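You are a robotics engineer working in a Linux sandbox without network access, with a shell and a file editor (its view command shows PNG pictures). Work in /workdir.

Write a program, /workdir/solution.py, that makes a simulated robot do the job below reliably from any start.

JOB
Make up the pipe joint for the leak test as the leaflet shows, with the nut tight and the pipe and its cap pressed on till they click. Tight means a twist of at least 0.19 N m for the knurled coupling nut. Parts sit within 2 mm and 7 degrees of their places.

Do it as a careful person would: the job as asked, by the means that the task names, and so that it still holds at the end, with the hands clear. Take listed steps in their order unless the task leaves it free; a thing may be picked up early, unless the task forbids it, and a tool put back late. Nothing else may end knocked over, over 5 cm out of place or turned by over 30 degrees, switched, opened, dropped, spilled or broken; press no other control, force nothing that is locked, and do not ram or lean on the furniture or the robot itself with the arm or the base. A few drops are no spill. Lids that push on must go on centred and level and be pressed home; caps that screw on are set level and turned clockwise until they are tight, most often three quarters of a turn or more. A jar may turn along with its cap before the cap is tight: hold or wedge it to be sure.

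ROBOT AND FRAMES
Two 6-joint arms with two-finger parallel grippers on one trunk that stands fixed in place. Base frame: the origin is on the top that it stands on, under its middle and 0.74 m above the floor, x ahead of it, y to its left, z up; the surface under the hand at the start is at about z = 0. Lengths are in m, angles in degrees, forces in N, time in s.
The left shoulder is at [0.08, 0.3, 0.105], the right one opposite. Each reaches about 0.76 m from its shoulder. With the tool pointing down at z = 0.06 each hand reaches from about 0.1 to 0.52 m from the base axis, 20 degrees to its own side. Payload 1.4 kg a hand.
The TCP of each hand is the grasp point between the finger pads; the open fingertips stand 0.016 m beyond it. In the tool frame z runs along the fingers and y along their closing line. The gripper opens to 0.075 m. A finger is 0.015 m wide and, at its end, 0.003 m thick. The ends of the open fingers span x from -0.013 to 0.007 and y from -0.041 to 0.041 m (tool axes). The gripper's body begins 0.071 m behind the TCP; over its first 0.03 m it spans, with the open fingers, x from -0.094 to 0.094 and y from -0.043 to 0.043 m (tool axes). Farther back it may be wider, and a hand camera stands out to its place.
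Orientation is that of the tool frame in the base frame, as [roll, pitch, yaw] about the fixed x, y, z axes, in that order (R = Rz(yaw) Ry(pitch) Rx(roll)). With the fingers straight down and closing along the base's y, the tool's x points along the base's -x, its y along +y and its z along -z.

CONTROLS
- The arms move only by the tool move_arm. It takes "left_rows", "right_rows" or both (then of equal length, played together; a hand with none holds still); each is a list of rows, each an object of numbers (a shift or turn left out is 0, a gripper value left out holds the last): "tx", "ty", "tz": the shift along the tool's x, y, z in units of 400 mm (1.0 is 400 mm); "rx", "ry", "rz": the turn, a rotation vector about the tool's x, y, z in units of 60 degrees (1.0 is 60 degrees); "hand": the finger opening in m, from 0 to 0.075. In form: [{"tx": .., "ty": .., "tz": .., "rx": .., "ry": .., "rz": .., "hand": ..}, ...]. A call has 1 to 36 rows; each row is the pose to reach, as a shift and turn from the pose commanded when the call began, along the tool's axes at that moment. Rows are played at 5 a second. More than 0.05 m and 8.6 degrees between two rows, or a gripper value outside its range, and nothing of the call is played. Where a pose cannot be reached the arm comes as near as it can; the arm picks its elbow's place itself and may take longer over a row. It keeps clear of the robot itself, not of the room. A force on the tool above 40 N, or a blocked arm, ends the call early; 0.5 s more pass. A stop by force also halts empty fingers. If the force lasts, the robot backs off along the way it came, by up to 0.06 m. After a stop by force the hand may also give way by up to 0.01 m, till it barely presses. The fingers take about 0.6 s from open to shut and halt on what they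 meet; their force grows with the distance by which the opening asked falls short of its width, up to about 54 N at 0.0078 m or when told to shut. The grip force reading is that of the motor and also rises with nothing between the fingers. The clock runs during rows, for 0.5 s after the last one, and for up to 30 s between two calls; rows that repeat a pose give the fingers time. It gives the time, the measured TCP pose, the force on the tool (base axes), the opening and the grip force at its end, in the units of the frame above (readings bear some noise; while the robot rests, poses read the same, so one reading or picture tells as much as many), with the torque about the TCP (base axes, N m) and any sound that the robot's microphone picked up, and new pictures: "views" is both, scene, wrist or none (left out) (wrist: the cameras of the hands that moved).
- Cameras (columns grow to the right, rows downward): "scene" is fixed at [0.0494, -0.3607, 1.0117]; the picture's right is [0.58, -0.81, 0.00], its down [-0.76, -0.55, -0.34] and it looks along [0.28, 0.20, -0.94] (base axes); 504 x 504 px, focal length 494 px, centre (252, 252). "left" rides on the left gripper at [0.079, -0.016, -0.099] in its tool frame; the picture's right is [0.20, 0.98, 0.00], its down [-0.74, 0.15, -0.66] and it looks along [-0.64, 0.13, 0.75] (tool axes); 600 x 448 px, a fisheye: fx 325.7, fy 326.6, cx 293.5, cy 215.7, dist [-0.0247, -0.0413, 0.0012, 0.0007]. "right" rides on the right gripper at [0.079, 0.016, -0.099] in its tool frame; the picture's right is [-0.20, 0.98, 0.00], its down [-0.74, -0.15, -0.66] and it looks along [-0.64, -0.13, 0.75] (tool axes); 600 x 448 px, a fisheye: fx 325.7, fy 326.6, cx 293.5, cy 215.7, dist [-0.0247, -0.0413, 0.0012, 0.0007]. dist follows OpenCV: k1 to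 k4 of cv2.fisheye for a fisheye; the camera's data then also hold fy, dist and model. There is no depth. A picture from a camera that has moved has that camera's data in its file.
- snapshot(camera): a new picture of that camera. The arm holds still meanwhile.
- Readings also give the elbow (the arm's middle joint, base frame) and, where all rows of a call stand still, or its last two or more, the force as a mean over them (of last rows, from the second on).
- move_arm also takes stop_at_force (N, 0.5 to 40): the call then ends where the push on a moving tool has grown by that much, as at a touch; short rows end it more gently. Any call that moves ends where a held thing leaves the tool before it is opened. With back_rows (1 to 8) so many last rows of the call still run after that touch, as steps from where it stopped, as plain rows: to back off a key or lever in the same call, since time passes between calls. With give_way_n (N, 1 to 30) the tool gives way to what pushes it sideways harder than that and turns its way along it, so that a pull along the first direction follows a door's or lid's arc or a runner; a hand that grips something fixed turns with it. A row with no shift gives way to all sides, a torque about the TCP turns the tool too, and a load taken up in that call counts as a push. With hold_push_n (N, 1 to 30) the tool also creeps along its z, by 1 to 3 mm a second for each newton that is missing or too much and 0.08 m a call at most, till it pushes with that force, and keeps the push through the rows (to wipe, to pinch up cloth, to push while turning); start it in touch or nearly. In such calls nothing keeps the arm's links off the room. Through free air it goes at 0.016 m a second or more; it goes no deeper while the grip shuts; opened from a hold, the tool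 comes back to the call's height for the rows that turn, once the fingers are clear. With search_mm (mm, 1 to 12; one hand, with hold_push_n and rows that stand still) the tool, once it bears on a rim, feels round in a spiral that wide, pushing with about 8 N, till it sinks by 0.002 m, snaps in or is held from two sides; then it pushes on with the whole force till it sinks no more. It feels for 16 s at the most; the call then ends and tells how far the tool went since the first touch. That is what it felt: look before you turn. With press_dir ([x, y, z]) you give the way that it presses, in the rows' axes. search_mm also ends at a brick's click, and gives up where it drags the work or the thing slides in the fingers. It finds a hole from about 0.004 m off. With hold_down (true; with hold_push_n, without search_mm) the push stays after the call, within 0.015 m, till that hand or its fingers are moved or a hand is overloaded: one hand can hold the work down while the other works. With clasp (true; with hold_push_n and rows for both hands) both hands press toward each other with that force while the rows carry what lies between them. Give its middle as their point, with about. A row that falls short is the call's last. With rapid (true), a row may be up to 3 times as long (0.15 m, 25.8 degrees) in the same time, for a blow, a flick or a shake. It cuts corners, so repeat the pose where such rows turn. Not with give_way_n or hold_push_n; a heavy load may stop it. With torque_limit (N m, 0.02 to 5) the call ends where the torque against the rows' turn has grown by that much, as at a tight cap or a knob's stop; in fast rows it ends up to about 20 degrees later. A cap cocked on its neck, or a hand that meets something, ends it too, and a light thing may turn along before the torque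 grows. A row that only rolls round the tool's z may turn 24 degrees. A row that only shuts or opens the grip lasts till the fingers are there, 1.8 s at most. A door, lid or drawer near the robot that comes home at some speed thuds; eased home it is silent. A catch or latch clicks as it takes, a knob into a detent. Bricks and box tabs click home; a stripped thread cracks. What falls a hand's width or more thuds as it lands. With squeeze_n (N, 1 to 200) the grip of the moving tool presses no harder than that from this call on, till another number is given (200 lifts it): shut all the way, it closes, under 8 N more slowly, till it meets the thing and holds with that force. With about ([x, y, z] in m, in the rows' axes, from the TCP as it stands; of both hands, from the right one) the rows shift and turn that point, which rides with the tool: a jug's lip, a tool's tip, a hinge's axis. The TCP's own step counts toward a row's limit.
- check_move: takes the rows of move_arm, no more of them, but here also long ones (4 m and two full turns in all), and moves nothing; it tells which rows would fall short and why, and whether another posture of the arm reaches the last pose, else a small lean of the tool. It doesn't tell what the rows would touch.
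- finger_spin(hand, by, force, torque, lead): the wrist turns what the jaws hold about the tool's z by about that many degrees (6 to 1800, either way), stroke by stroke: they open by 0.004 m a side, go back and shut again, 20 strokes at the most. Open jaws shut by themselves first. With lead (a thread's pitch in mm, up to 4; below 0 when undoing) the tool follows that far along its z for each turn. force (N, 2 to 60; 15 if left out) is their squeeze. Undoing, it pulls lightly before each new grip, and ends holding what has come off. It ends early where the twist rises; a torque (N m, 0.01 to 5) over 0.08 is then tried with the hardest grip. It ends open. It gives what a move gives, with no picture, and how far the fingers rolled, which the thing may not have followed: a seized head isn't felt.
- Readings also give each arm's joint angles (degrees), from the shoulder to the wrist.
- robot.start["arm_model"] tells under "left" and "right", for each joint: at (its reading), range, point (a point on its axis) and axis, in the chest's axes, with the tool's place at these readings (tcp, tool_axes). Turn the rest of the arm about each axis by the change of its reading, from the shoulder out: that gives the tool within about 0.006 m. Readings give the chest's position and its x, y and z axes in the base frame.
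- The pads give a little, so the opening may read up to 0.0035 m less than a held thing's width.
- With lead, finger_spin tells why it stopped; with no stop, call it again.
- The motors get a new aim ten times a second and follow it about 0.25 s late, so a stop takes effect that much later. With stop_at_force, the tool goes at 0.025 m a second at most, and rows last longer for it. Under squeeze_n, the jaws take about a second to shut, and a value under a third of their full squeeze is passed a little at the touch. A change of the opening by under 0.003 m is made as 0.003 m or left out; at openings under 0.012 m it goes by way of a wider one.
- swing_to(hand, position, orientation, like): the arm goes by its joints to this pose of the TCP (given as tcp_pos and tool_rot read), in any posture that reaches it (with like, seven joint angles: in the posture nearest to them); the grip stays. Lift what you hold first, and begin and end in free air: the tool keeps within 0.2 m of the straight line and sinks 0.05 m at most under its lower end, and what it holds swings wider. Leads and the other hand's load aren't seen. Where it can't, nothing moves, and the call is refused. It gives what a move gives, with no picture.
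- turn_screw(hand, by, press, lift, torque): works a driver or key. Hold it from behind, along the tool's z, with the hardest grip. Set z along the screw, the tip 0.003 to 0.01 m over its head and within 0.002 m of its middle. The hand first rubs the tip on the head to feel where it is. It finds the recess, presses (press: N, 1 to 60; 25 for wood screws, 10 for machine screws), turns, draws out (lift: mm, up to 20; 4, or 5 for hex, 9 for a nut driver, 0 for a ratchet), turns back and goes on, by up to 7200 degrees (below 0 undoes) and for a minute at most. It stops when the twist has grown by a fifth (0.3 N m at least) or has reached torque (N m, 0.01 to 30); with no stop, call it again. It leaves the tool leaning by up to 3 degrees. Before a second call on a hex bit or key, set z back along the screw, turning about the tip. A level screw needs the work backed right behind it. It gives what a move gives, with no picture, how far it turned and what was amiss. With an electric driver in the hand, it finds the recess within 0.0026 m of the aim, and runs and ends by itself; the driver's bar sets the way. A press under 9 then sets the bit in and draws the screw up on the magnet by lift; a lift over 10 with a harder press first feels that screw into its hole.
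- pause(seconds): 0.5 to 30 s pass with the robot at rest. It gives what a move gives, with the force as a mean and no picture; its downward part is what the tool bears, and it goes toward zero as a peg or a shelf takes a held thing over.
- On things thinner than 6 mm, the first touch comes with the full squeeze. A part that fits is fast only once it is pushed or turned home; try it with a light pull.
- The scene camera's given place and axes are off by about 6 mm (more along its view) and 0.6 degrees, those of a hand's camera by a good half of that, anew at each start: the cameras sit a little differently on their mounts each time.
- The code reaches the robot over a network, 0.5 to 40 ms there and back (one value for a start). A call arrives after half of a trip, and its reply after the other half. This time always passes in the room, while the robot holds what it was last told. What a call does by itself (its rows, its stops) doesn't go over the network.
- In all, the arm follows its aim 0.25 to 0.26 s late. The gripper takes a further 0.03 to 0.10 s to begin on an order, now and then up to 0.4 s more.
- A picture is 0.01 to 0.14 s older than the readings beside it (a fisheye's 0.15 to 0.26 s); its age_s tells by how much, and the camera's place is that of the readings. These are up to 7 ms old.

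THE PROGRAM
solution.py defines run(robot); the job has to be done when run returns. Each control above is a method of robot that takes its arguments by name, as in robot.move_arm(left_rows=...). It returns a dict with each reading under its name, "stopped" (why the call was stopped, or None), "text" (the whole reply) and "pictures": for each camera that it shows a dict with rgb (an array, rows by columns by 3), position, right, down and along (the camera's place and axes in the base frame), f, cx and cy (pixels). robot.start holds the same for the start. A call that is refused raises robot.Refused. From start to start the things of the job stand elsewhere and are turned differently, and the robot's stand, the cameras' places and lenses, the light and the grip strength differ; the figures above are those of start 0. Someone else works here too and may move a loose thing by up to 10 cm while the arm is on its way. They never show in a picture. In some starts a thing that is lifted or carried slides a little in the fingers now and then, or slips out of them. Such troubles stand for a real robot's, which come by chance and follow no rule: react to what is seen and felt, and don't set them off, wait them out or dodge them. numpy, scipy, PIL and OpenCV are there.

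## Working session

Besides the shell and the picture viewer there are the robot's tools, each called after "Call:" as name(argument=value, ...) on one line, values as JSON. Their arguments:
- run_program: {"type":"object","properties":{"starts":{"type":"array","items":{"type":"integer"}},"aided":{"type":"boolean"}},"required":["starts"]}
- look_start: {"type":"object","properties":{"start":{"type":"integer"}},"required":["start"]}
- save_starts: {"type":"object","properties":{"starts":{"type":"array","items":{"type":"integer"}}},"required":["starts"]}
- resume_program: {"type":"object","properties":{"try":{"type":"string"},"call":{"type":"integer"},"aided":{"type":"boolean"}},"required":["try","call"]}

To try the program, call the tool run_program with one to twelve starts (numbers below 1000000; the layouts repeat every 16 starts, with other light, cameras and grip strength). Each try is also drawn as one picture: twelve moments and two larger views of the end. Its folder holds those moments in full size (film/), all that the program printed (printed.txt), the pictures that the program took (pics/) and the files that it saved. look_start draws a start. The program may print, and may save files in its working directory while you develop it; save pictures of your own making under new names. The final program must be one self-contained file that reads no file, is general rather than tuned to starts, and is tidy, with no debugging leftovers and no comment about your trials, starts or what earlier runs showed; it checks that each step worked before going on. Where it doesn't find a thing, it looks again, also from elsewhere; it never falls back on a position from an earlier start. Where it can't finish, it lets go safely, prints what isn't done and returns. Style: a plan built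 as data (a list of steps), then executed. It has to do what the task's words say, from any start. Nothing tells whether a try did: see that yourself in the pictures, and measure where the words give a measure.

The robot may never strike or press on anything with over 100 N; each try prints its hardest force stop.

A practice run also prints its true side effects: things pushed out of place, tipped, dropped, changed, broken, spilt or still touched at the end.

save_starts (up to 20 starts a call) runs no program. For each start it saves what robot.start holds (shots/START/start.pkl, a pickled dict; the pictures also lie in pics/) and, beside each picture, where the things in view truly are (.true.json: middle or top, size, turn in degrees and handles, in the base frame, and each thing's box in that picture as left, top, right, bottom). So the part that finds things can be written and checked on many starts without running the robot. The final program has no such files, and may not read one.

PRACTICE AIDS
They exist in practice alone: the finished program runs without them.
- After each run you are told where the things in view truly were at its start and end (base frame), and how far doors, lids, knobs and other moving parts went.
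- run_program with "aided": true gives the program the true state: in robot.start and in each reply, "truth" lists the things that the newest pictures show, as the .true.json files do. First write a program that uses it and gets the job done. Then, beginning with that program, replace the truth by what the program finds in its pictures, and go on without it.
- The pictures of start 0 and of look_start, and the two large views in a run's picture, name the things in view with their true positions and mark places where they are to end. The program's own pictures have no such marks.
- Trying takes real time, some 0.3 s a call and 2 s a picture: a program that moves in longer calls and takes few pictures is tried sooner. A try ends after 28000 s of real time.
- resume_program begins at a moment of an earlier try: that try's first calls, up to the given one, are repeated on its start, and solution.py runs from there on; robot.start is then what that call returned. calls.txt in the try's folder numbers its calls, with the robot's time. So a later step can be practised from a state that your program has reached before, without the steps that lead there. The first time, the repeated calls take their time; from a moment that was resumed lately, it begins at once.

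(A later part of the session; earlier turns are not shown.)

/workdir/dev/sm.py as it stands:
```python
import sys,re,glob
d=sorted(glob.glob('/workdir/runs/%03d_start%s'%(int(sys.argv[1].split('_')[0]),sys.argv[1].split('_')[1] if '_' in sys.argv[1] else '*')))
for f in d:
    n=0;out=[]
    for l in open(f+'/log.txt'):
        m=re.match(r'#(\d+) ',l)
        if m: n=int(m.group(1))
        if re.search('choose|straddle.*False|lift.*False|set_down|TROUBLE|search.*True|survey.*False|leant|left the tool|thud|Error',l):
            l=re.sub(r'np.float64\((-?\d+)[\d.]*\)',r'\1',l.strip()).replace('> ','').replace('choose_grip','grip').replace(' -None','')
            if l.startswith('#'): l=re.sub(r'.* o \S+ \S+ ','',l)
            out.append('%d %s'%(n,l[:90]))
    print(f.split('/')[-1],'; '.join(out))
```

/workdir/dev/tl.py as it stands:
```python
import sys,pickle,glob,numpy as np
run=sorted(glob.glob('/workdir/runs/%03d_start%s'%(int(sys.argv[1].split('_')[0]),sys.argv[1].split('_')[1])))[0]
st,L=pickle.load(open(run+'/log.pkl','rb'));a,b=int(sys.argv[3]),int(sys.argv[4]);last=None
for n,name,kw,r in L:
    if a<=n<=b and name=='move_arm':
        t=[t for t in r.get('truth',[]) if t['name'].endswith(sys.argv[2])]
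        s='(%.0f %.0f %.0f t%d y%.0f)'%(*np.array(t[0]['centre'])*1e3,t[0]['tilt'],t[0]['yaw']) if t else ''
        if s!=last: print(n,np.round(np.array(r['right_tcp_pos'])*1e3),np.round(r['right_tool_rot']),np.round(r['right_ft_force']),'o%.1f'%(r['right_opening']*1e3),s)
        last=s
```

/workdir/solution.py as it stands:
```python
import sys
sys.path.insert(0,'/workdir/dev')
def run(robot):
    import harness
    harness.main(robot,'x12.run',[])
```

Call:
resume_program(try="056_start72", call=49, aided=true)

```text
start 72: the program ran to its end; ended at 274 s after 138 calls; force stops 0; side effects: none; picture: runs/065_start72/film.png
truly, at the start (base frame, m): fitting stand middle [0.33, -0.2, 0.043], turned -90.0 degrees; rubber seal middle [0.3, 0.04, 0.023], turned -90.0 degrees; thrust ring middle [0.3, 0.12, 0.022], turned -90.0 degrees; grip ring middle [0.39, 0.04, 0.023], turned -90.0 degrees; pipe liner middle [0.39, 0.12, 0.022], turned -90.0 degrees; marked pipe middle [0.361, -0.534, 0.068], turned -101.0 degrees; knurled coupling nut middle [0.286, -0.444, 0.029], turned -100.0 degrees; push-on cap middle [0.289, -0.514, 0.031], turned -42.0 degrees; coupling board middle [0.319, -0.485, 0.014], turned -101.0 degrees; ring board middle [0.345, 0.08, 0.012], turned -90.0 degrees
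truly, at the end (base frame, m): fitting stand middle [0.33, -0.2, 0.043], turned -90.0 degrees; rubber seal middle [0.317, -0.2, 0.16], turned -124.0 degrees; thrust ring middle [0.3, 0.12, 0.022], turned -90.0 degrees; grip ring middle [0.39, 0.04, 0.023], turned -90.0 degrees; pipe liner middle [0.39, 0.12, 0.022], turned -90.0 degrees; marked pipe middle [0.317, -0.2, 0.1], turned 52.0 degrees; knurled coupling nut middle [0.286, -0.444, 0.029], turned -101.0 degrees; push-on cap middle [0.289, -0.514, 0.031], turned -42.0 degrees; ring board middle [0.345, 0.08, 0.012], turned -90.0 degrees; pipe joint leaflet middle [0.569, -0.164, 0.133], turned -91.0 degrees; coupling board middle [0.319, -0.486, 0.014], turned -101.0 degrees
```

```bash
cd /workdir/dev; python sm.py 65; grep mount ../runs/065*/log.txt; python tl.py 65_72 "marked pipe" 0 200 | head -40
```

```text
065_start72 60 search pipe -True; 60 grip pipe -(9, 38); 83 set_down; 89 search pipe -True; 89 grip pipe -(0, 15); 157 grip seal -(0, 15)
mount [ 3.33  2.94 -0.52 -0.41 -0.22 -0.03] 1.0
52 [ 291. -211.  229.] [ 180.   14. -155.] [-1. -0. -1.] o75.0 (324 -315 13 t90 y-85)
73 [ 285. -319.   21.] [-178.   38. -171.] [-1.  0. -0.] o23.2 (325 -315 12 t90 y-85)
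74 [ 284. -319.   48.] [-178.   38. -171.] [ 1. -2.  1.] o23.2 (324 -316 38 t90 y-85)
77 [193. -55. 126.] [174. -50.  -9.] [ 1. -1.  1.] o23.2 (200 -61 84 t1 y89)
80 [193. -53. 102.] [174. -51.  -8.] [ 0. -1.  0.] o23.2 (201 -59 60 t1 y91)
81 [193. -53. 102.] [174. -51.  -8.] [-0. -0. -1.] o37.2 (201 -59 60 t0 y91)
105 [203. -56. 103.] [ 179.   15. -116.] [-0.  0. -0.] o23.8 (202 -59 60 t0 y91)
106 [203. -57. 129.] [ 179.   15. -116.] [ 0. -1. -1.] o23.8 (201 -61 86 t0 y90)
109 [ 319. -199.  203.] [ 180.   15. -154.] [-2.  0. -2.] o23.8 (316 -199 162 t0 y52)
112 [ 319. -199.  190.] [ 179.   14. -155.] [ 0. -0.  1.] o23.8 (317 -200 149 t1 y52)
115 [ 319. -199.  190.] [ 179.   14. -155.] [ 0. -0. -1.] o23.8 (316 -200 149 t0 y52)
118 [ 319. -199.  189.] [ 179.   14. -155.] [ 0.  0. -0.] o23.8 (316 -199 148 t1 y52)
121 [ 320. -200.  189.] [ 180.   14. -155.] [-0.  0.  0.] o23.8 (317 -200 148 t0 y52)
124 [ 320. -199.  180.] [ 180.   14. -155.] [-1.  0. -1.] o23.8 (317 -200 138 t0 y52)
127 [ 320. -199.  164.] [ 180.   14. -155.] [-1.  0. -1.] o23.8 (317 -200 122 t0 y52)
130 [ 320. -199.  148.] [ 180.   14. -155.] [-0.  1. -0.] o23.8 (317 -200 107 t0 y52)
133 [ 320. -199.  144.] [ 180.   14. -155.] [-0. -0. -0.] o23.8 (317 -200 102 t0 y52)
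139 [ 320. -199.  143.] [ 180.   14. -155.] [3. 1. 2.] o23.8 (317 -200 101 t1 y52)
143 [ 319. -199.  140.] [ 180.   14. -155.] [-1.  0. 18.] o23.8 (317 -200 100 t0 y52)
```

```bash
cd /workdir; ls; ls src dev; wc -l src/*; cat dev/build.py
```

```text
dev
pics
runs
shots
solution.py
src
start0
dev:
__pycache__
base.py
build.py
bundle.py
cal.py
cam.py
errm.py
ev.py
fit_003_start3.pkl
fit_004_start1.pkl
fit_004_start10.pkl
fit_004_start7.pkl
fitb1.0_003_start3.pkl
fitb1.0_004_start1.pkl
fitb1.0_004_start10.pkl
fitb1.0_004_start7.pkl
fitb1.1_003_start3.pkl
fitb1.1_004_start1.pkl
fitb1.1_004_start10.pkl
fitb1.1_004_start7.pkl
fitb2.2_003_start3.pkl
fitb2.2_004_start1.pkl
fitb2.2_004_start10.pkl
fitb2.2_004_start7.pkl
harness.py
hy.py
j.py
kin.py
l2.py
lag_040_start1.pkl
lag_040_start10.pkl
lag_040_start11.pkl
lag_040_start12.pkl
lag_040_start13.pkl
lag_040_start14.pkl
lag_040_start15.pkl
lag_040_start18.pkl
lag_040_start6.pkl
lag_040_start7.pkl
lag_040_start8.pkl
lag_040_start9.pkl
lagfit.py
ld.py
ld2.py
lg.sh
lib.py
o1.txt
o2.txt
off.py
osc.py
ov.py
p1.py
p2.py
p3.py
pc.py
pn.py
pv.py
pv2.py
pv_51_59.pkl
pv_51_60.pkl
pv_51_61.pkl
pv_51_62.pkl
pv_51_63.pkl
pv_51_64.pkl
pv_51_65.pkl
pv_51_66.pkl
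pv_51_68.pkl
pv_51_69.pkl
pv_51_70.pkl
pv_52_67.pkl
r1.py
r2.py
r3.py
raw.py
reach.py
reach2.py
rep.py
rr.py
sheet.py
sl.py
sm.py
sol.py
sol40.py
sol46.py
sol50.py
sol51.py
src40
src52
st.py
t1.py
t2.py
t3.py
t4.py
t5.py
th.py
tl.py
tr.py
x1.py
x10.py
x11.py
x12.py
x2.py
x3.py
x4.py
x5.py
x6.py
x7.py
x8.py
x9.py

src:
a_head.py
b_shapes.py
c_vision.py
d_belief.py
e_hand.py
f_scene.py
g_job.py
h_joint.py
  110 src/a_head.py
  243 src/b_shapes.py
  268 src/c_vision.py
  206 src/d_belief.py
  169 src/e_hand.py
  177 src/f_scene.py
  350 src/g_job.py
  388 src/h_joint.py
 1911 total
import glob,sys
src=''.join(open(f).read() for f in sorted(glob.glob('/workdir/src/[a-z]_*.py')))
open('/workdir/dev/sol.py','w').write(src)
if len(sys.argv)>1 and sys.argv[1]=='final': open('/workdir/solution.py','w').write(src)
else:
    open('/workdir/solution.py','w').write(f'''import sys
sys.path.insert(0,'/workdir/dev')
def run(robot):
    import harness
    harness.main(robot,{sys.argv[1]!r},{sys.argv[2:]!r})
''')
```

```bash
cd /workdir/src; cat a_head.py b_shapes.py c_vision.py
```

```text
"""Makes up the pipe joint with the right hand, guided by that hand's camera.

Known shapes are fitted to the edges in each picture; one least-squares fit over all pictures gives both
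the things' poses and the arm's errors. PLAN, at the end, lists the steps.
"""
import re
from collections import Counter, namedtuple
from itertools import product

import cv2
import numpy as np
from scipy import ndimage
from scipy.spatial.transform import Rotation

MM = 0.001
DEG = np.pi / 180
UP = np.array([0.0, 0.0, 1.0])


# ---------------------------------------------------------------- geometry

def unit(v):
    v = np.asarray(v, float)
    return v / np.maximum(np.linalg.norm(v, axis=-1, keepdims=True), 1e-12)


def turn(vector):
    return cv2.Rodrigues(np.array(vector, float))[0]


def rotvec(R):
    sine = np.array([R[2, 1] - R[1, 2], R[0, 2] - R[2, 0], R[1, 0] - R[0, 1]]) / 2
    size, cosine = np.linalg.norm(sine), (np.trace(R) - 1) / 2
    if cosine < -0.99:
        return Rotation.from_matrix(R).as_rotvec()
    return sine * np.arctan2(size, cosine) / max(size, 1e-12)


def angle_between(a, b):
    return float(np.degrees(np.arccos(np.clip(unit(a) @ unit(b), -1, 1))))


def aligning(a, b):
    """The shortest turn that takes direction a to direction b."""
    return turn(unit(np.cross(a, b)) * np.radians(angle_between(a, b)))


class Pose:
    """A place p and a turn R."""

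    def __init__(self, p=(0, 0, 0), R=None):
        self.p = np.array(p, float)
        self.R = np.eye(3) if R is None else np.array(R, float)

    def __matmul__(self, other):
        return Pose(self.R @ other.p + self.p, self.R @ other.R)

    def __call__(self, points):
        return np.asarray(points, float) @ self.R.T + self.p

    def inv(self):
        return Pose(-self.R.T @ self.p, self.R.T)

    def moved(self, step):
        """Shifted by step[:3] and turned about its own origin by step[3:], in the outer axes."""
        return Pose(self.p + step[:3], turn(step[3:]) @ self.R)

    def shifted(self, shift):
        return Pose(self.p + shift, self.R)

    def minus(self, other):
        return np.concatenate([self.p - other.p, rotvec(self.R @ other.R.T)])

    @property
    def axis(self):
        return self.R[:, 2]


def hinge(point, vector):
    """A turn by a rotation vector about a point."""
    R = turn(vector)
    return Pose(point - R @ point, R)


def lever(arm):
    """Takes a small shift and turn of one point to those of a point that lies arm away on the same body."""
    x, y, z = arm
    matrix = np.eye(6)
    matrix[:3, 3:] = [[0, z, -y], [-z, 0, x], [y, -x, 0]]
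    return matrix


def twice(R):
    matrix = np.zeros((6, 6))
    matrix[:3, :3] = matrix[3:, 3:] = R
    return matrix


def circle(radius, height, count):
    phi = np.linspace(0, 2 * np.pi, count, endpoint=False)
    return np.c_[radius * np.cos(phi), radius * np.sin(phi), np.full(count, height)]


def slant(pose):
    return angle_between(pose.axis, UP)


def spread(across, up, tilt, yaw=0.001):
    """Standard deviations, given in mm and degrees, for the six ways that a thing may lie off."""
    return np.r_[np.array([across, across, up]) * MM, np.array([tilt, tilt, yaw]) * DEG]


# ---------------------------------------------------------------- shapes

# Colour channels; each reads higher on its material than on what surrounds it.
LIGHT, DARK, RED, BLUE, BRASS = range(5)
CHANNELS = np.array([[0.30, 0.50, 0.20], [-0.30, -0.50, -0.20], [0.9, -0.6, -0.3],
                     [-0.7, 0.0, 0.7], [0.5, 0.3, -0.8]], np.float32)
GAMMAS = np.array([2.1, 2.1, 1.6, 1.6, 1.6], np.float32)
CONTRAST = np.array([0.03, 0.03, 0.05, 0.05, 0.04])
PLATE_CURVES = 1000
SIGHT = 0.5


class Edges:
    """Edge points, the way along each, the way into its stronger side, its channel and its curve."""
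    FIELDS = ("point", "along", "inward", "channel", "curve", "tag")

    def __init__(self, *values):
        for name, value in zip(self.FIELDS, values):
            setattr(self, name, np.asarray(value))

    def __getitem__(self, keep):
        return Edges(*(getattr(self, name)[keep] for name in self.FIELDS))

    def __len__(self):
        return len(self.point)

    @staticmethod
    def join(parts):
        return Edges(*(np.concatenate([getattr(e, name) for e in parts]) for name in Edges.FIELDS))

    def placed(self, pose):
        return Edges(pose(self.point), self.along @ pose.R.T, self.inward @ pose.R.T,
                     self.channel, self.curve, self.tag)


class Turned:
    """A solid of revolution about z, from a closed profile that runs up its outer wall.

    A corner is (radius, height, marks) in mm. Its marks say what to look for in a picture:
    o  its circle where that is an outline,     h  the same, as the lit rim of a dark hole,
    c  its circle where it is a crease,         s  the outline of the wall up to the next corner,
    b  its circle as the foot of a brass stud,  n  circle and wall are of brass.
    """

    def __init__(self, channel, corners):
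        self.channel = channel
        self.marks = [c[2] for c in corners]
        self.set_profile(np.array([c[:2] for c in corners], float) * MM)

    def set_profile(self, rz):
        self.rz = rz
        self.run = unit(np.roll(rz, -1, 0) - rz)
        self.normal = np.c_[self.run[:, 1], -self.run[:, 0]]
        self.radius, self.height = rz[:, 0].max(), rz[:, 1].max()

    def span(self, pose):
        """The heights of its lowest and its highest point at that pose."""
        along, across = pose.p[2] + self.rz[:, 1] * pose.axis[2], self.rz[:, 0] * np.hypot(*pose.axis[:2])
        return (along - across).min(), (along + across).max()

    def stances(self, slants):
        """Poses in which it rests on the ground, with its middle over the origin and its axis at these slants."""
        turns = [turn(yaw * DEG * UP) @ turn([0, angle * DEG, 0])
                 for angle in slants for yaw in range(0, 360 if angle % 180 else 1, 15)]
        poses = [Pose(-R[:, 2] * self.height / 2, R) for R in turns]
        return [pose.shifted(-self.span(pose)[0] * UP) for pose in poses]

    def edges(self, eye, spacing):
        parts = []
        for i, marks in enumerate(self.marks):
            channel = BRASS if "n" in marks else self.channel
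            if set(marks) & set("ohcb"):
                parts.append(self._circle(i, marks, channel, eye, spacing))
            if "s" in marks:
                parts += self._wall(i, channel, eye, spacing)
        found = Edges.join(parts)
        return found[~self.hides(found.point + 0.15 * MM * found.tag[:, 3:], eye)]

    def _circle(self, i, marks, channel, eye, spacing):
        r, z = self.rz[i]
        phi = np.linspace(0, 2 * np.pi, max(12, int(2 * np.pi * r / spacing)), endpoint=False)
        out = np.c_[np.cos(phi), np.sin(phi), 0 * phi]

        def spun(v):
            return v[0] * out + v[1] * UP

        point = spun((r, z))
        view = unit(eye - point)
        before, after = ((spun(self.normal[k]) * view).sum(1) for k in (i - 1, i))
        crease = (before > 0) & (after > 0)
        outline = before * after < 0
        after_is_lit = self.normal[i, 1] > self.normal[i - 1, 1]
        if "b" in marks:
            keep, use_after, channels = crease, crease, np.full(len(phi), BRASS)
        else:
            keep = (outline & bool(set(marks) & set("oh"))) | (crease & ("c" in marks))
            use_after = np.where(crease, after_is_lit, after > 0)
            channels = np.where(crease | ("h" in marks), LIGHT, channel)
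        inward = np.where(use_after[:, None], spun(self.run[i]), -spun(self.run[i - 1]))
        lift = spun(unit(self.normal[i] + self.normal[i - 1]))
        tag = np.c_[np.full(len(phi), i), 0 * phi, phi, lift]
        return Edges(point, np.cross(UP, out), inward, channels, 4 * i + crease, tag)[keep]

    def _wall(self, i, channel, eye, spacing):
        a, b = self.rz[i], self.rz[(i + 1) % len(self.rz)]
        nr, nz = self.normal[i]
        reach = nr * np.hypot(eye[0], eye[1])
        lean = nr * a[0] + nz * (a[1] - eye[2])
        if abs(lean) >= abs(reach):
            return []
        count = max(1, int(np.linalg.norm(b - a) / spacing))
        share = (np.arange(count) + 0.5) / count
        rz = a + share[:, None] * (b - a)
        parts = []
        for side in (0, 1):
            phi = np.arctan2(eye[1], eye[0]) + (2 * side - 1) * np.arccos(lean / reach)
            out = np.array([np.cos(phi), np.sin(phi), 0])
            one = np.ones((count, 1))
            normal = one * (nr * out + nz * UP)
            parts.append(Edges(rz[:, :1] * out + rz[:, 1:] * UP, one * (self.run[i, 0] * out + self.run[i, 1] * UP),
                               -normal, np.full(count, channel), np.full(count, 4 * i + 2 + side),
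                               np.c_[one * i, share, one * phi, normal]))
        return parts

    def hides(self, points, eye):
        """Which of the points have this solid between them and the eye."""
        d = eye - points
        hit = np.zeros(len(points), bool)
        dd, pd, pp = (d[:, :2] ** 2).sum(1), (points[:, :2] * d[:, :2]).sum(1), (points[:, :2] ** 2).sum(1)
        with np.errstate(divide="ignore", invalid="ignore"):
            for (r0, z0), (r1, z1) in zip(self.rz, np.roll(self.rz, -1, 0)):
                if abs(z1 - z0) < 1e-5:
                    s = (z0 - points[:, 2]) / d[:, 2]
                    r2 = pp + s * (2 * pd + s * dd)
                    hit |= (s > 0) & (s < 1) & (r2 >= min(r0, r1) ** 2) & (r2 <= max(r0, r1) ** 2)
                elif max(r0, r1) > 0:
                    k = (r1 - r0) / (z1 - z0)
                    e, f = r0 + k * (points[:, 2] - z0), k * d[:, 2]
                    a, b = dd - f * f, pd - e * f
                    root = np.sqrt(b * b - a * (pp - e * e))
                    for s in ((root - b) / a, (-root - b) / a):
                        z = points[:, 2] + s * d[:, 2]
                        hit |= (s > 0) & (s < 1) & (z >= min(z0, z1)) & (z <= max(z0, z1))
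        return hit


class Plate:
    """A flat box that lies on the table; sizes in mm."""

    def __init__(self, length, width, height, channel):
        self.half = np.array([length, width]) * MM / 2
        self.height, self.channel = height * MM, channel
        self.radius = float(np.linalg.norm(self.half))

    def edges(self, eye, spacing):
        parts = []
        for i, out in enumerate(np.array([[1.0, 0, 0], [0, 1, 0], [-1, 0, 0], [0, -1, 0]])):
            along = np.cross(UP, out)
            depth, span = self.half[i % 2], self.half[1 - i % 2] - 3 * MM
            s = np.linspace(-span, span, max(4, int(span / spacing)))[:, None]
            one = np.ones_like(s)
            facing = (eye @ out - depth) / np.linalg.norm(eye - depth * out)
            if not -0.02 < facing < 0.12:
                near = facing > 0
                line = (depth + (0 if near else 0.3 * MM)) * out + s * along + self.height * UP
                parts.append(Edges(line, one * along, -one * out, np.full(len(s), LIGHT if near else self.channel),
                                   np.full(len(s), PLATE_CURVES + i), np.c_[one * i, s, one * 0, one * out]))
        return Edges.join(parts)

    def hides(self, points, eye):
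        return np.zeros(len(points), bool)


class Stand:
    """The fitting on its plate."""

    def __init__(self, plate, fitting):
        self.plate, self.fitting = plate, fitting
        self.radius, self.height = plate.radius, fitting.height

    def edges(self, eye, spacing):
        plate = self.plate.edges(eye, spacing)
        return Edges.join([plate[~self.fitting.hides(plate.point, eye)], self.fitting.edges(eye, spacing)])

    def hides(self, points, eye):
        return self.fitting.hides(points, eye)


class Fingertips:
    """The outlines of the two wide open fingertips as the hand's own camera sees them; mm in the tool frame."""

    def __init__(self, *outlines):
        parts = []
        for n, corners in enumerate(np.array(o) * MM for o in outlines):
            for i, (a, b) in enumerate(zip(corners[:-1], corners[1:])):
                count = max(1, int(np.linalg.norm((b - a)[1:]) / MM))
                points = a + (np.arange(count)[:, None] + 0.5) / count * (b - a)
                along = np.tile(unit(b - a), (count, 1))
                parts.append(Edges(points, along, np.cross(points - MOUNT.p, along), np.full(count, DARK),
                                   np.full(count, 10 * n + i), np.zeros((count, 6))))
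        self.all = Edges.join(parts)
        self.radius = self.height = 0.04

    def edges(self, eye, spacing):
        return self.all

    def hides(self, points, eye):
        return np.zeros(len(points), bool)


def torus(middle, half_width, half_height, lift):
    a = np.linspace(0, 2 * np.pi, 16, endpoint=False) + np.pi / 16
    return [(middle + half_width * np.cos(t), lift + half_height * np.sin(t), "os") for t in a]


MOUNT = Pose(np.array([79.5, 16.3, -98.2]) * MM, turn([-0.5148, -0.6325, 1.6896]))
FINGER_HULLS = [np.array(h) * MM for h in (
    [(7, 0, 17), (7, 3, 17), (-3, 0, 19), (-13, 0, 14), (-33, 0, -12), (7, 9, -12), (7, 0, -12)],
    [(7, 0, -11), (7, 9, -11), (-33, 0, -11), (-48, 0, -35), (-48, 0, -70), (8, 0, -70), (8, 29, -65), (6, 29, -46)])]
LEFT_TIP = [(5.6, -43.67, 0.8), (5.6, -40.56, 18.5), (4.6, -37.92, 18.45), (-1.35, -37.5, 18.0),
            (-5.26, -37.5, 17.2), (-9.83, -37.5, 12.8)]
RIGHT_TIP = [(-11.4, 38.8, 23.9), (-1.4, 38.42, 22.5), (4.6, 38.07, 19.85), (5.6, 40.36, 18.8), (5.6, 43.88, -1.3)]
FITTING = Turned(DARK, [(0, 21, ""), (26, 21, ""), (26, 33, ""), (19.3, 33, "s"), (20.1, 68, ""), (21.6, 68, "s"),
                        (21.1, 85, "oc"), (17.8, 84.4, "hc"), (17.5, 66, ""), (13, 66, ""), (13, 40, ""), (0, 40, "")])
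SHAPES = {
    "fingertips": Fingertips(LEFT_TIP, RIGHT_TIP),
    "stand": Stand(Plate(127.6, 127.6, 21.7, LIGHT), FITTING),
    "fitting": FITTING,
    "board": Plate(168.9, 188.9, 7.6, DARK),
    "pipe": Turned(BLUE, [(10.5, 0.5, ""), (12.6, 0.5, "os"), (12.6, 119.9, "o"), (10.9, 120.3, "hc")]),
    "seal": Turned(RED, torus(14.9, 1.9, 2.4, 3.0)),
    "thrust ring": Turned(DARK, [(13.1, 0.7, "o"), (16.75, 0.7, "os"), (16.85, 11.95, "oc"), (13.1, 11.5, "oc")]),
    "grip ring": Turned(LIGHT, [(12.7, 0.3, ""), (17.2, 0.3, "os"), (17.2, 3.4, "os"), (15.35, 13, "o"),
                                (12.7, 13, "hc")]),
    "liner": Turned(BRASS, [(7.2, 0.7, ""), (9.5, 0.7, "os"), (9.85, 25, ""), (12.2, 25, "s"), (12.2, 27, "o"),
                            (7.2, 27.1, "hc")]),
    "nut": Turned(BLUE, [(21.5, 0.5, ""), (27, 0.5, "os"), (27.2, 33.6, "os"), (19.7, 42, "o"), (13.5, 42, "hc"),
                         (13.5, 38, ""), (21.5, 28, "")]),
    "cap": Turned(DARK, [(13, 0, ""), (19.3, 0, "os"), (19.45, 31.1, "oc"), (16.4, 33.9, "o"), (4.8, 34.2, "bns"),
                         (4.1, 45.4, "on"), (0, 45.4, ""), (0, 28, ""), (13, 28, "")]),
}


# ---------------------------------------------------------------- pictures
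< truncated lines 357-361 >
...ve or take doubt (six standard deviations, in the frame about).
    """

    def __init__(self, kind, pose, doubt=spread(0.001, 0.001, 0.001), held=False, about=None):
        self.kind, self.shape, self.held = kind, SHAPES[kind], held
        self.pose = self.expected = pose
        about = about or Pose(pose.p)
        self.firmness = twice(about.R.T) @ lever(about.p - pose.p) / np.asarray(doubt)[:, None]
        self.match = self.support = 0.0

    def at(self, pose):
        return Thing(self.kind, pose)

    def may_hide(self, other, eye):
        if isinstance(self.shape, (Plate, Fingertips)):
            return False
        middles = [t.pose(t.shape.height / 2 * UP) - eye for t in (self, other)]
        sizes = [np.hypot(t.shape.radius, t.shape.height / 2) / np.linalg.norm(m) for t, m in zip((self, other), middles)]
        return angle_between(*middles) * DEG < np.arcsin(np.minimum(sizes, 1)).sum()

    def hides(self, points, eye):
        back = self.pose.inv()
        return self.shape.hides(back(points), back(eye))


class View:
    """One picture, its lens and the pose of its camera (x right, y down, z along the view)."""

    def __init__(self, picture):
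        self.rgb = np.asarray(picture["rgb"])
        axes = np.array([picture["right"], picture["down"], picture["along"]], float).T
        self.pose = Pose(picture["position"], Rotation.from_matrix(axes).as_matrix())
        self.focal = np.array([picture["f"], picture.get("fy", picture["f"])], float)
        self.centre = np.array([picture["cx"], picture["cy"]], float)
        self.dist = np.array(picture["dist"], float) if picture.get("model") == "fisheye" else None
        self.size = np.array(self.rgb.shape[1::-1])
        v, u = np.indices(self.rgb.shape[:2])
        self.rim = (np.hypot(u - self.centre[0], v - self.centre[1]) > 285).astype(np.uint8)
        self.hand, self.blind = np.zeros_like(self.rim), self.rim
        self.maps, self._gradients = self._channel_maps(), {}

    def _channel_maps(self):
        """The picture, white-balanced and levelled on its bright greys, in each colour channel."""
        rgb = self.rgb.astype(np.float32)
        sample = rgb[::4, ::4].reshape(-1, 3)
        sample = sample[sample.max(1) < 250]
        level = sample.mean(1)
        white = np.median(sample[level >= np.percentile(level, 65)], 0)
        self.colour = (rgb / white * (white.mean() / max(white.mean(), 150.0))).astype(np.float32)
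        return np.stack([self.colour ** g @ w for w, g in zip(CHANNELS, GAMMAS)], -1)

    def _bend(self, theta):
        t2, k = theta * theta, self.dist
        return 1 + t2 * (k[0] + t2 * (k[1] + t2 * (k[2] + t2 * k[3])))

    def pixels(self, local):
        if self.dist is None:
            return local[..., :2] / np.maximum(local[..., 2:], 1e-6) * self.focal + self.centre
        r = np.maximum(np.hypot(local[..., 0], local[..., 1]), 1e-12)
        theta = np.minimum(np.arctan2(r, local[..., 2]), 1.4)
        return local[..., :2] * (theta * self._bend(theta) / r)[..., None] * self.focal + self.centre

    def project(self, points):
        return self.pixels((np.asarray(points, float) - self.pose.p) @ self.pose.R)

    def rays(self, uv):
        m = (np.asarray(uv, float) - self.centre) / self.focal
        if self.dist is None:
            return unit(np.concatenate([m, np.ones_like(m[..., :1])], -1)) @ self.pose.R.T
        d = np.maximum(np.linalg.norm(m, axis=-1, keepdims=True), 1e-12)
        theta = d
        for _ in range(10):
            theta = np.minimum(d / self._bend(theta), 1.4)
        return np.concatenate([m * np.sin(theta) / d, np.cos(theta)], -1) @ self.pose.R.T

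    def on_level(self, uv, z):
        rays = self.rays(uv)
        return self.pose.p + rays * (z - self.pose.p[2]) / np.minimum(rays[..., 2:], -1e-3)

    def blind_to_hand(self, opening, mount):
        """Marks the pixels that the gripper covers."""
        self.hand = np.zeros_like(self.rim)
        for side in (-1, 1):
            for hull in FINGER_HULLS:
                corners = (hull + [0, opening / 2, 0]) * [1, side, 1]
                pixels = np.round(self.pixels(mount.inv()(corners))).astype(np.int32)
                cv2.fillConvexPoly(self.hand, cv2.convexHull(pixels), 1)
        self.hand[int(self.centre[1]) + 120:] = 1
        self.hand = cv2.dilate(self.hand, np.ones((13, 13), np.uint8))
        self.blind = self.rim | self.hand

    def shows(self, uv, margin=3):
        inside = ((uv >= margin) & (uv <= self.size - 1 - margin)).all(-1)
        at = np.clip(np.round(uv), 0, self.size - 1).astype(int)
        return inside & (self.blind[at[..., 1], at[..., 0]] == 0)

    def read(self, uv, channel):
        """Interpolated values at uv (points, samples, 2), each point in its own channel."""
        x = np.clip(uv[..., 0], 0, self.size[0] - 1.001)
        y = np.clip(uv[..., 1], 0, self.size[1] - 1.001)
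        i, j = x.astype(int), y.astype(int)
        x, y, c, m = x - i, y - j, channel[:, None], self.maps
        return (m[j, i, c] * (1 - x) + m[j, i + 1, c] * x) * (1 - y) + (m[j + 1, i, c] * (1 - x) + m[j + 1, i + 1, c] * x) * y

    def tone(self, pose, radius, height):
        """The brightness of the darker part of a circle about a pose's axis."""
        uv = self.project(pose(circle(radius, height, 48)))
        uv = np.round(uv[self.shows(uv)]).astype(int)
        return float(np.percentile(self.colour[uv[:, 1], uv[:, 0]].mean(1), 30)) if len(uv) else 1.0

    def outline(self, thing, others=(), spacing_px=3.0):
        """The edges of a thing that the camera can see, their pixels and their inward normals."""
        eye = self.pose.p
        spacing = spacing_px * np.linalg.norm(thing.pose.p - eye) / self.focal[0]
        edges = thing.shape.edges(thing.pose.inv()(eye), spacing).placed(thing.pose)
        uv = self.project(edges.point)
        keep = self.shows(uv)
        edges, uv = edges[keep], uv[keep]
        along = unit(self.project(edges.point + 1e-4 * edges.along) - uv)
        normal = np.c_[-along[:, 1], along[:, 0]]
        normal *= np.sign(((self.project(edges.point + 1e-4 * edges.inward) - uv) * normal).sum(1))[:, None]
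        keep = np.ones(len(uv), bool)
        for other in others:
            if other is not thing and len(uv) and other.may_hide(thing, eye):
                keep &= ~other.hides(edges.point + 0.3 * MM * unit(eye - edges.point), eye)
        return edges[keep], uv[keep], normal[keep]

    def slopes(self, edges, uv, normal, reach):
        """How steeply each point's channel rises along its normal, pooled with its neighbours on the curve."""
        offsets = np.arange(-reach - 2, reach + 2.01, 0.5)
        line = uv[:, None] + offsets[:, None] * normal[:, None]
        side = np.c_[-normal[:, 1], normal[:, 0]][:, None]
        values = sum(self.read(line + k * side, edges.channel) for k in (-1, 0, 1)) / 3
        slope = 2 * ndimage.gaussian_filter1d(values, 1.6, axis=1, order=1, mode="nearest")
        gamma = GAMMAS[edges.channel]
        light = self.read(line[:, ::2], np.full(len(uv), LIGHT)).mean(1) ** (1 / GAMMAS[LIGHT])
        slope *= self.shows(line, 1) / (gamma * np.maximum(light, 0.15) ** (gamma - 1))[:, None]
        joined = ((np.diff(edges.curve) == 0) & (np.linalg.norm(np.diff(uv, axis=0), axis=1) < 15))[:, None]
        pooled, count = slope.copy(), np.ones((len(uv), 1))
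        pooled[1:] += 0.6 * joined * slope[:-1]
        pooled[:-1] += 0.6 * joined * slope[1:]
        count[1:] += 0.6 * joined
        count[:-1] += 0.6 * joined
        return offsets[3:-3], (pooled / count)[:, 3:-3]

    def find_edges(self, edges, uv, normal, reach):
        """For each point, how far along its normal the real edge lies, and how well that shows (0 to 1)."""
        offsets, slope = self.slopes(edges, uv, normal, reach)
        left, mid, right = slope[:, :-2], slope[:, 1:-1], slope[:, 2:]
        peaks = np.where((mid >= left) & (mid > right) & (mid > 0), mid, 0)
        best = np.argmax(peaks * np.exp(-0.5 * (offsets[1:-1] / (0.7 * reach)) ** 2), 1)
        rows = np.arange(len(uv))
        a, b, c = left[rows, best], mid[rows, best], right[rows, best]
        shift = offsets[1:-1][best] + 0.25 * np.clip((a - c) / np.minimum(a - 2 * b + c, -1e-9), -1, 1)
        return shift, np.clip((peaks[rows, best] - 0.003) / 0.02, 0, 1)

    def shift_rates(self, points, normal):
        """Pixels along the normal for each metre that a point moves along x, y and z."""
        uv = self.project(points)
        return np.stack([((self.project(points + 1e-5 * e) - uv) * normal).sum(1) / 1e-5 for e in np.eye(3)], 1)

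    def sight(self, thing, others, reach, held=False):
        """Measures a thing against its edges: (pose in the camera's frame, firmness, firmness times the shift seen).

        Sets the thing's match (the share of its visible outline that lies on an edge) and support (in points).
        """
        self.blind = self.rim if held else self.rim | self.hand
        edges, uv, normal = self.outline(thing, others)
        thing.match = thing.support = 0.0
        if len(uv) < 10:
            return None
        shift, weight = self.find_edges(edges, uv, normal, reach)
        rates = self.shift_rates(edges.point, normal)
        J = np.c_[rates @ self.pose.R, np.cross(edges.point - thing.pose.p, rates) @ self.pose.R]
        curves, index = np.unique(edges.curve, return_inverse=True)
        member = np.eye(len(curves))[index]
        scale = np.linalg.norm(rates, axis=1) @ member / member.sum(0)
        bias = np.hypot(0.2, scale * np.where(curves >= PLATE_CURVES, 0.35 * MM, 0.1 * MM))
        J = np.c_[J, member]
        loose = reach / scale.mean() * np.r_[np.ones(3), np.full(3, 1 / max(thing.shape.radius, thing.shape.height))]
        prior = np.diag(np.r_[loose, bias] ** -2.0)
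        step = np.zeros(J.shape[1])
        for _ in range(4):
            w = weight / (1 + ((shift - J @ step) / (reach / 3)) ** 2) / (0.35 * reach) ** 2
            H, g = J.T @ (J * w[:, None]), J.T @ (w * shift)
            step = np.linalg.solve(H + prior, g)
        thing.support = float((np.minimum(2 * weight, 1) * (np.abs(shift) < 1.2)).sum())
        thing.match = thing.support / len(uv)
        gain = np.linalg.solve((H + prior)[6:, 6:], np.c_[H[6:, :6], g[6:]])
        values, vectors = np.linalg.eigh(H[:6, :6] - H[:6, 6:] @ gain[:, :6])
        root = np.sqrt(np.maximum(values, 1e-6))
        target = vectors.T @ (g[:6] - H[:6, 6:] @ gain[:, 6]) / root * (values > 1e-3)
        return self.pose.inv() @ thing.pose, root[:, None] * vectors.T, target

    def gradients(self, blur):
        """Each channel's slope along the columns and rows, blurred and taken against the light there."""
        if blur not in self._gradients:
            maps = cv2.GaussianBlur(self.maps, (0, 0), blur)
            light = np.maximum(maps[..., LIGHT:LIGHT + 1], 1e-6) ** (1 / GAMMAS[LIGHT])
            level = GAMMAS * np.maximum(light, 0.15) ** (GAMMAS - 1) / (blur * (1 - (self.rim | self.hand))[..., None] + 1e-9)
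            self._gradients[blur] = [np.gradient(maps, axis=axis) / level for axis in (1, 0)]
        return self._gradients[blur]

    def scan(self, kind, middle, radius, height, stances, blur, others, count=4):
        """Of all stances within radius of middle, the poses whose outlines follow the picture's edges best."""
        self.blind = self.rim | self.hand
        along_u, along_v = self.gradients(blur)
        cell, found = 0.04, []
        cells = cell * np.arange(-np.ceil(radius / cell - 0.5), np.ceil(radius / cell - 0.5) + 0.5)
        for x, y in ((x, y) for x in cells for y in cells if np.hypot(x, y) < radius + 0.7 * cell):
            place = np.array([middle[0] + x, middle[1] + y, height])
            distance = np.linalg.norm(place - self.pose.p)
            if distance > SIGHT or not self.shows(self.project(place), -40):
                continue
            steps = np.linspace(-cell / 2, cell / 2, int(cell * self.focal[0] / distance / blur) + 2)
            shifts = np.stack(np.meshgrid(steps, steps), -1).reshape(-1, 2)
            for pose in (stance.shifted(place) for stance in stances):
                edges, uv, normal = self.outline(Thing(kind, pose), others, 2 + 2 * blur)
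                if len(uv) < 8:
                    continue
                rates = np.stack([(self.project(edges.point + MM * e) - uv) / MM for e in np.eye(3)[:2]])
                at = np.clip(np.round(uv + np.tensordot(shifts, rates, 1)), 0, self.size - 1).astype(int)
                where = at[..., 1], at[..., 0], edges.channel
                slope = along_u[where] * normal[:, 0] + along_v[where] * normal[:, 1]
                score = np.clip(slope / CONTRAST[edges.channel], -0.5, 1).sum(1) / (len(uv) + 12)
                found.append((score.max(), pose.shifted(np.r_[shifts[score.argmax()], 0])))
        best = []
        for _, pose in sorted(found, key=lambda f: -f[0]):
            if len(best) < count and all(np.linalg.norm(pose.minus(b) * np.repeat([1, 0.03], 3)) > 0.008 for b in best):
                best.append(pose)
        return best

    def dark_plate(self, plate, middle, radius):
        """The pose near middle at which a plate best covers what is dark, with light table around it."""
        self.blind = self.rim | self.hand
        cell = 0.005
        steps = cell * np.arange(-round(radius / cell), round(radius / cell) + 1)
        ground = np.stack(np.meshgrid(steps + middle[0], steps + middle[1], plate.height), -1)[:, :, 0]
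        uv = self.project(ground)
        at = np.clip(np.round(uv), 0, self.size - 1).astype(int)
        light = cv2.blur(self.colour.mean(2), (3, 3))[at[..., 1], at[..., 0]]
        shown = self.shows(uv) & (np.linalg.norm(ground - self.pose.p, axis=-1) < SIGHT)
        dark = shown * np.clip((0.78 - light / np.percentile(np.r_[light[shown], 1], 70)) / 0.08, -1, 1)
        patch = np.stack(np.meshgrid(*[cell * np.arange(-32, 33)] * 2), -1)
        scores = []
        for R in (turn(yaw * DEG * UP) for yaw in range(0, 180, 4)):
            outside = (np.abs(patch @ R[:2, :2]) - plate.half).max(-1)
            kernel = (outside < 0) - 2.0 * ((outside > 0) & (outside < 0.025))
            score = cv2.filter2D(dark, -1, kernel, borderType=cv2.BORDER_CONSTANT)
            scores.append((score.max(), Pose(ground.reshape(-1, 3)[score.argmax()] * [1, 1, 0], R)))
        return max(scores, key=lambda entry: entry[0])[1]

    def refine(self, thing, reaches, others=()):
        """Draws one thing onto the edges with the camera held fixed."""
        for reach in reaches:
            sighting = self.sight(thing, others, reach, thing.held)
            if sighting is None:
                return
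            A = np.vstack([sighting[1] @ twice(self.pose.R.T), thing.firmness])
            b = np.r_[sighting[2], thing.firmness @ thing.expected.minus(thing.pose)]
            thing.pose = thing.pose.moved(np.linalg.lstsq(A, b, rcond=None)[0])
```

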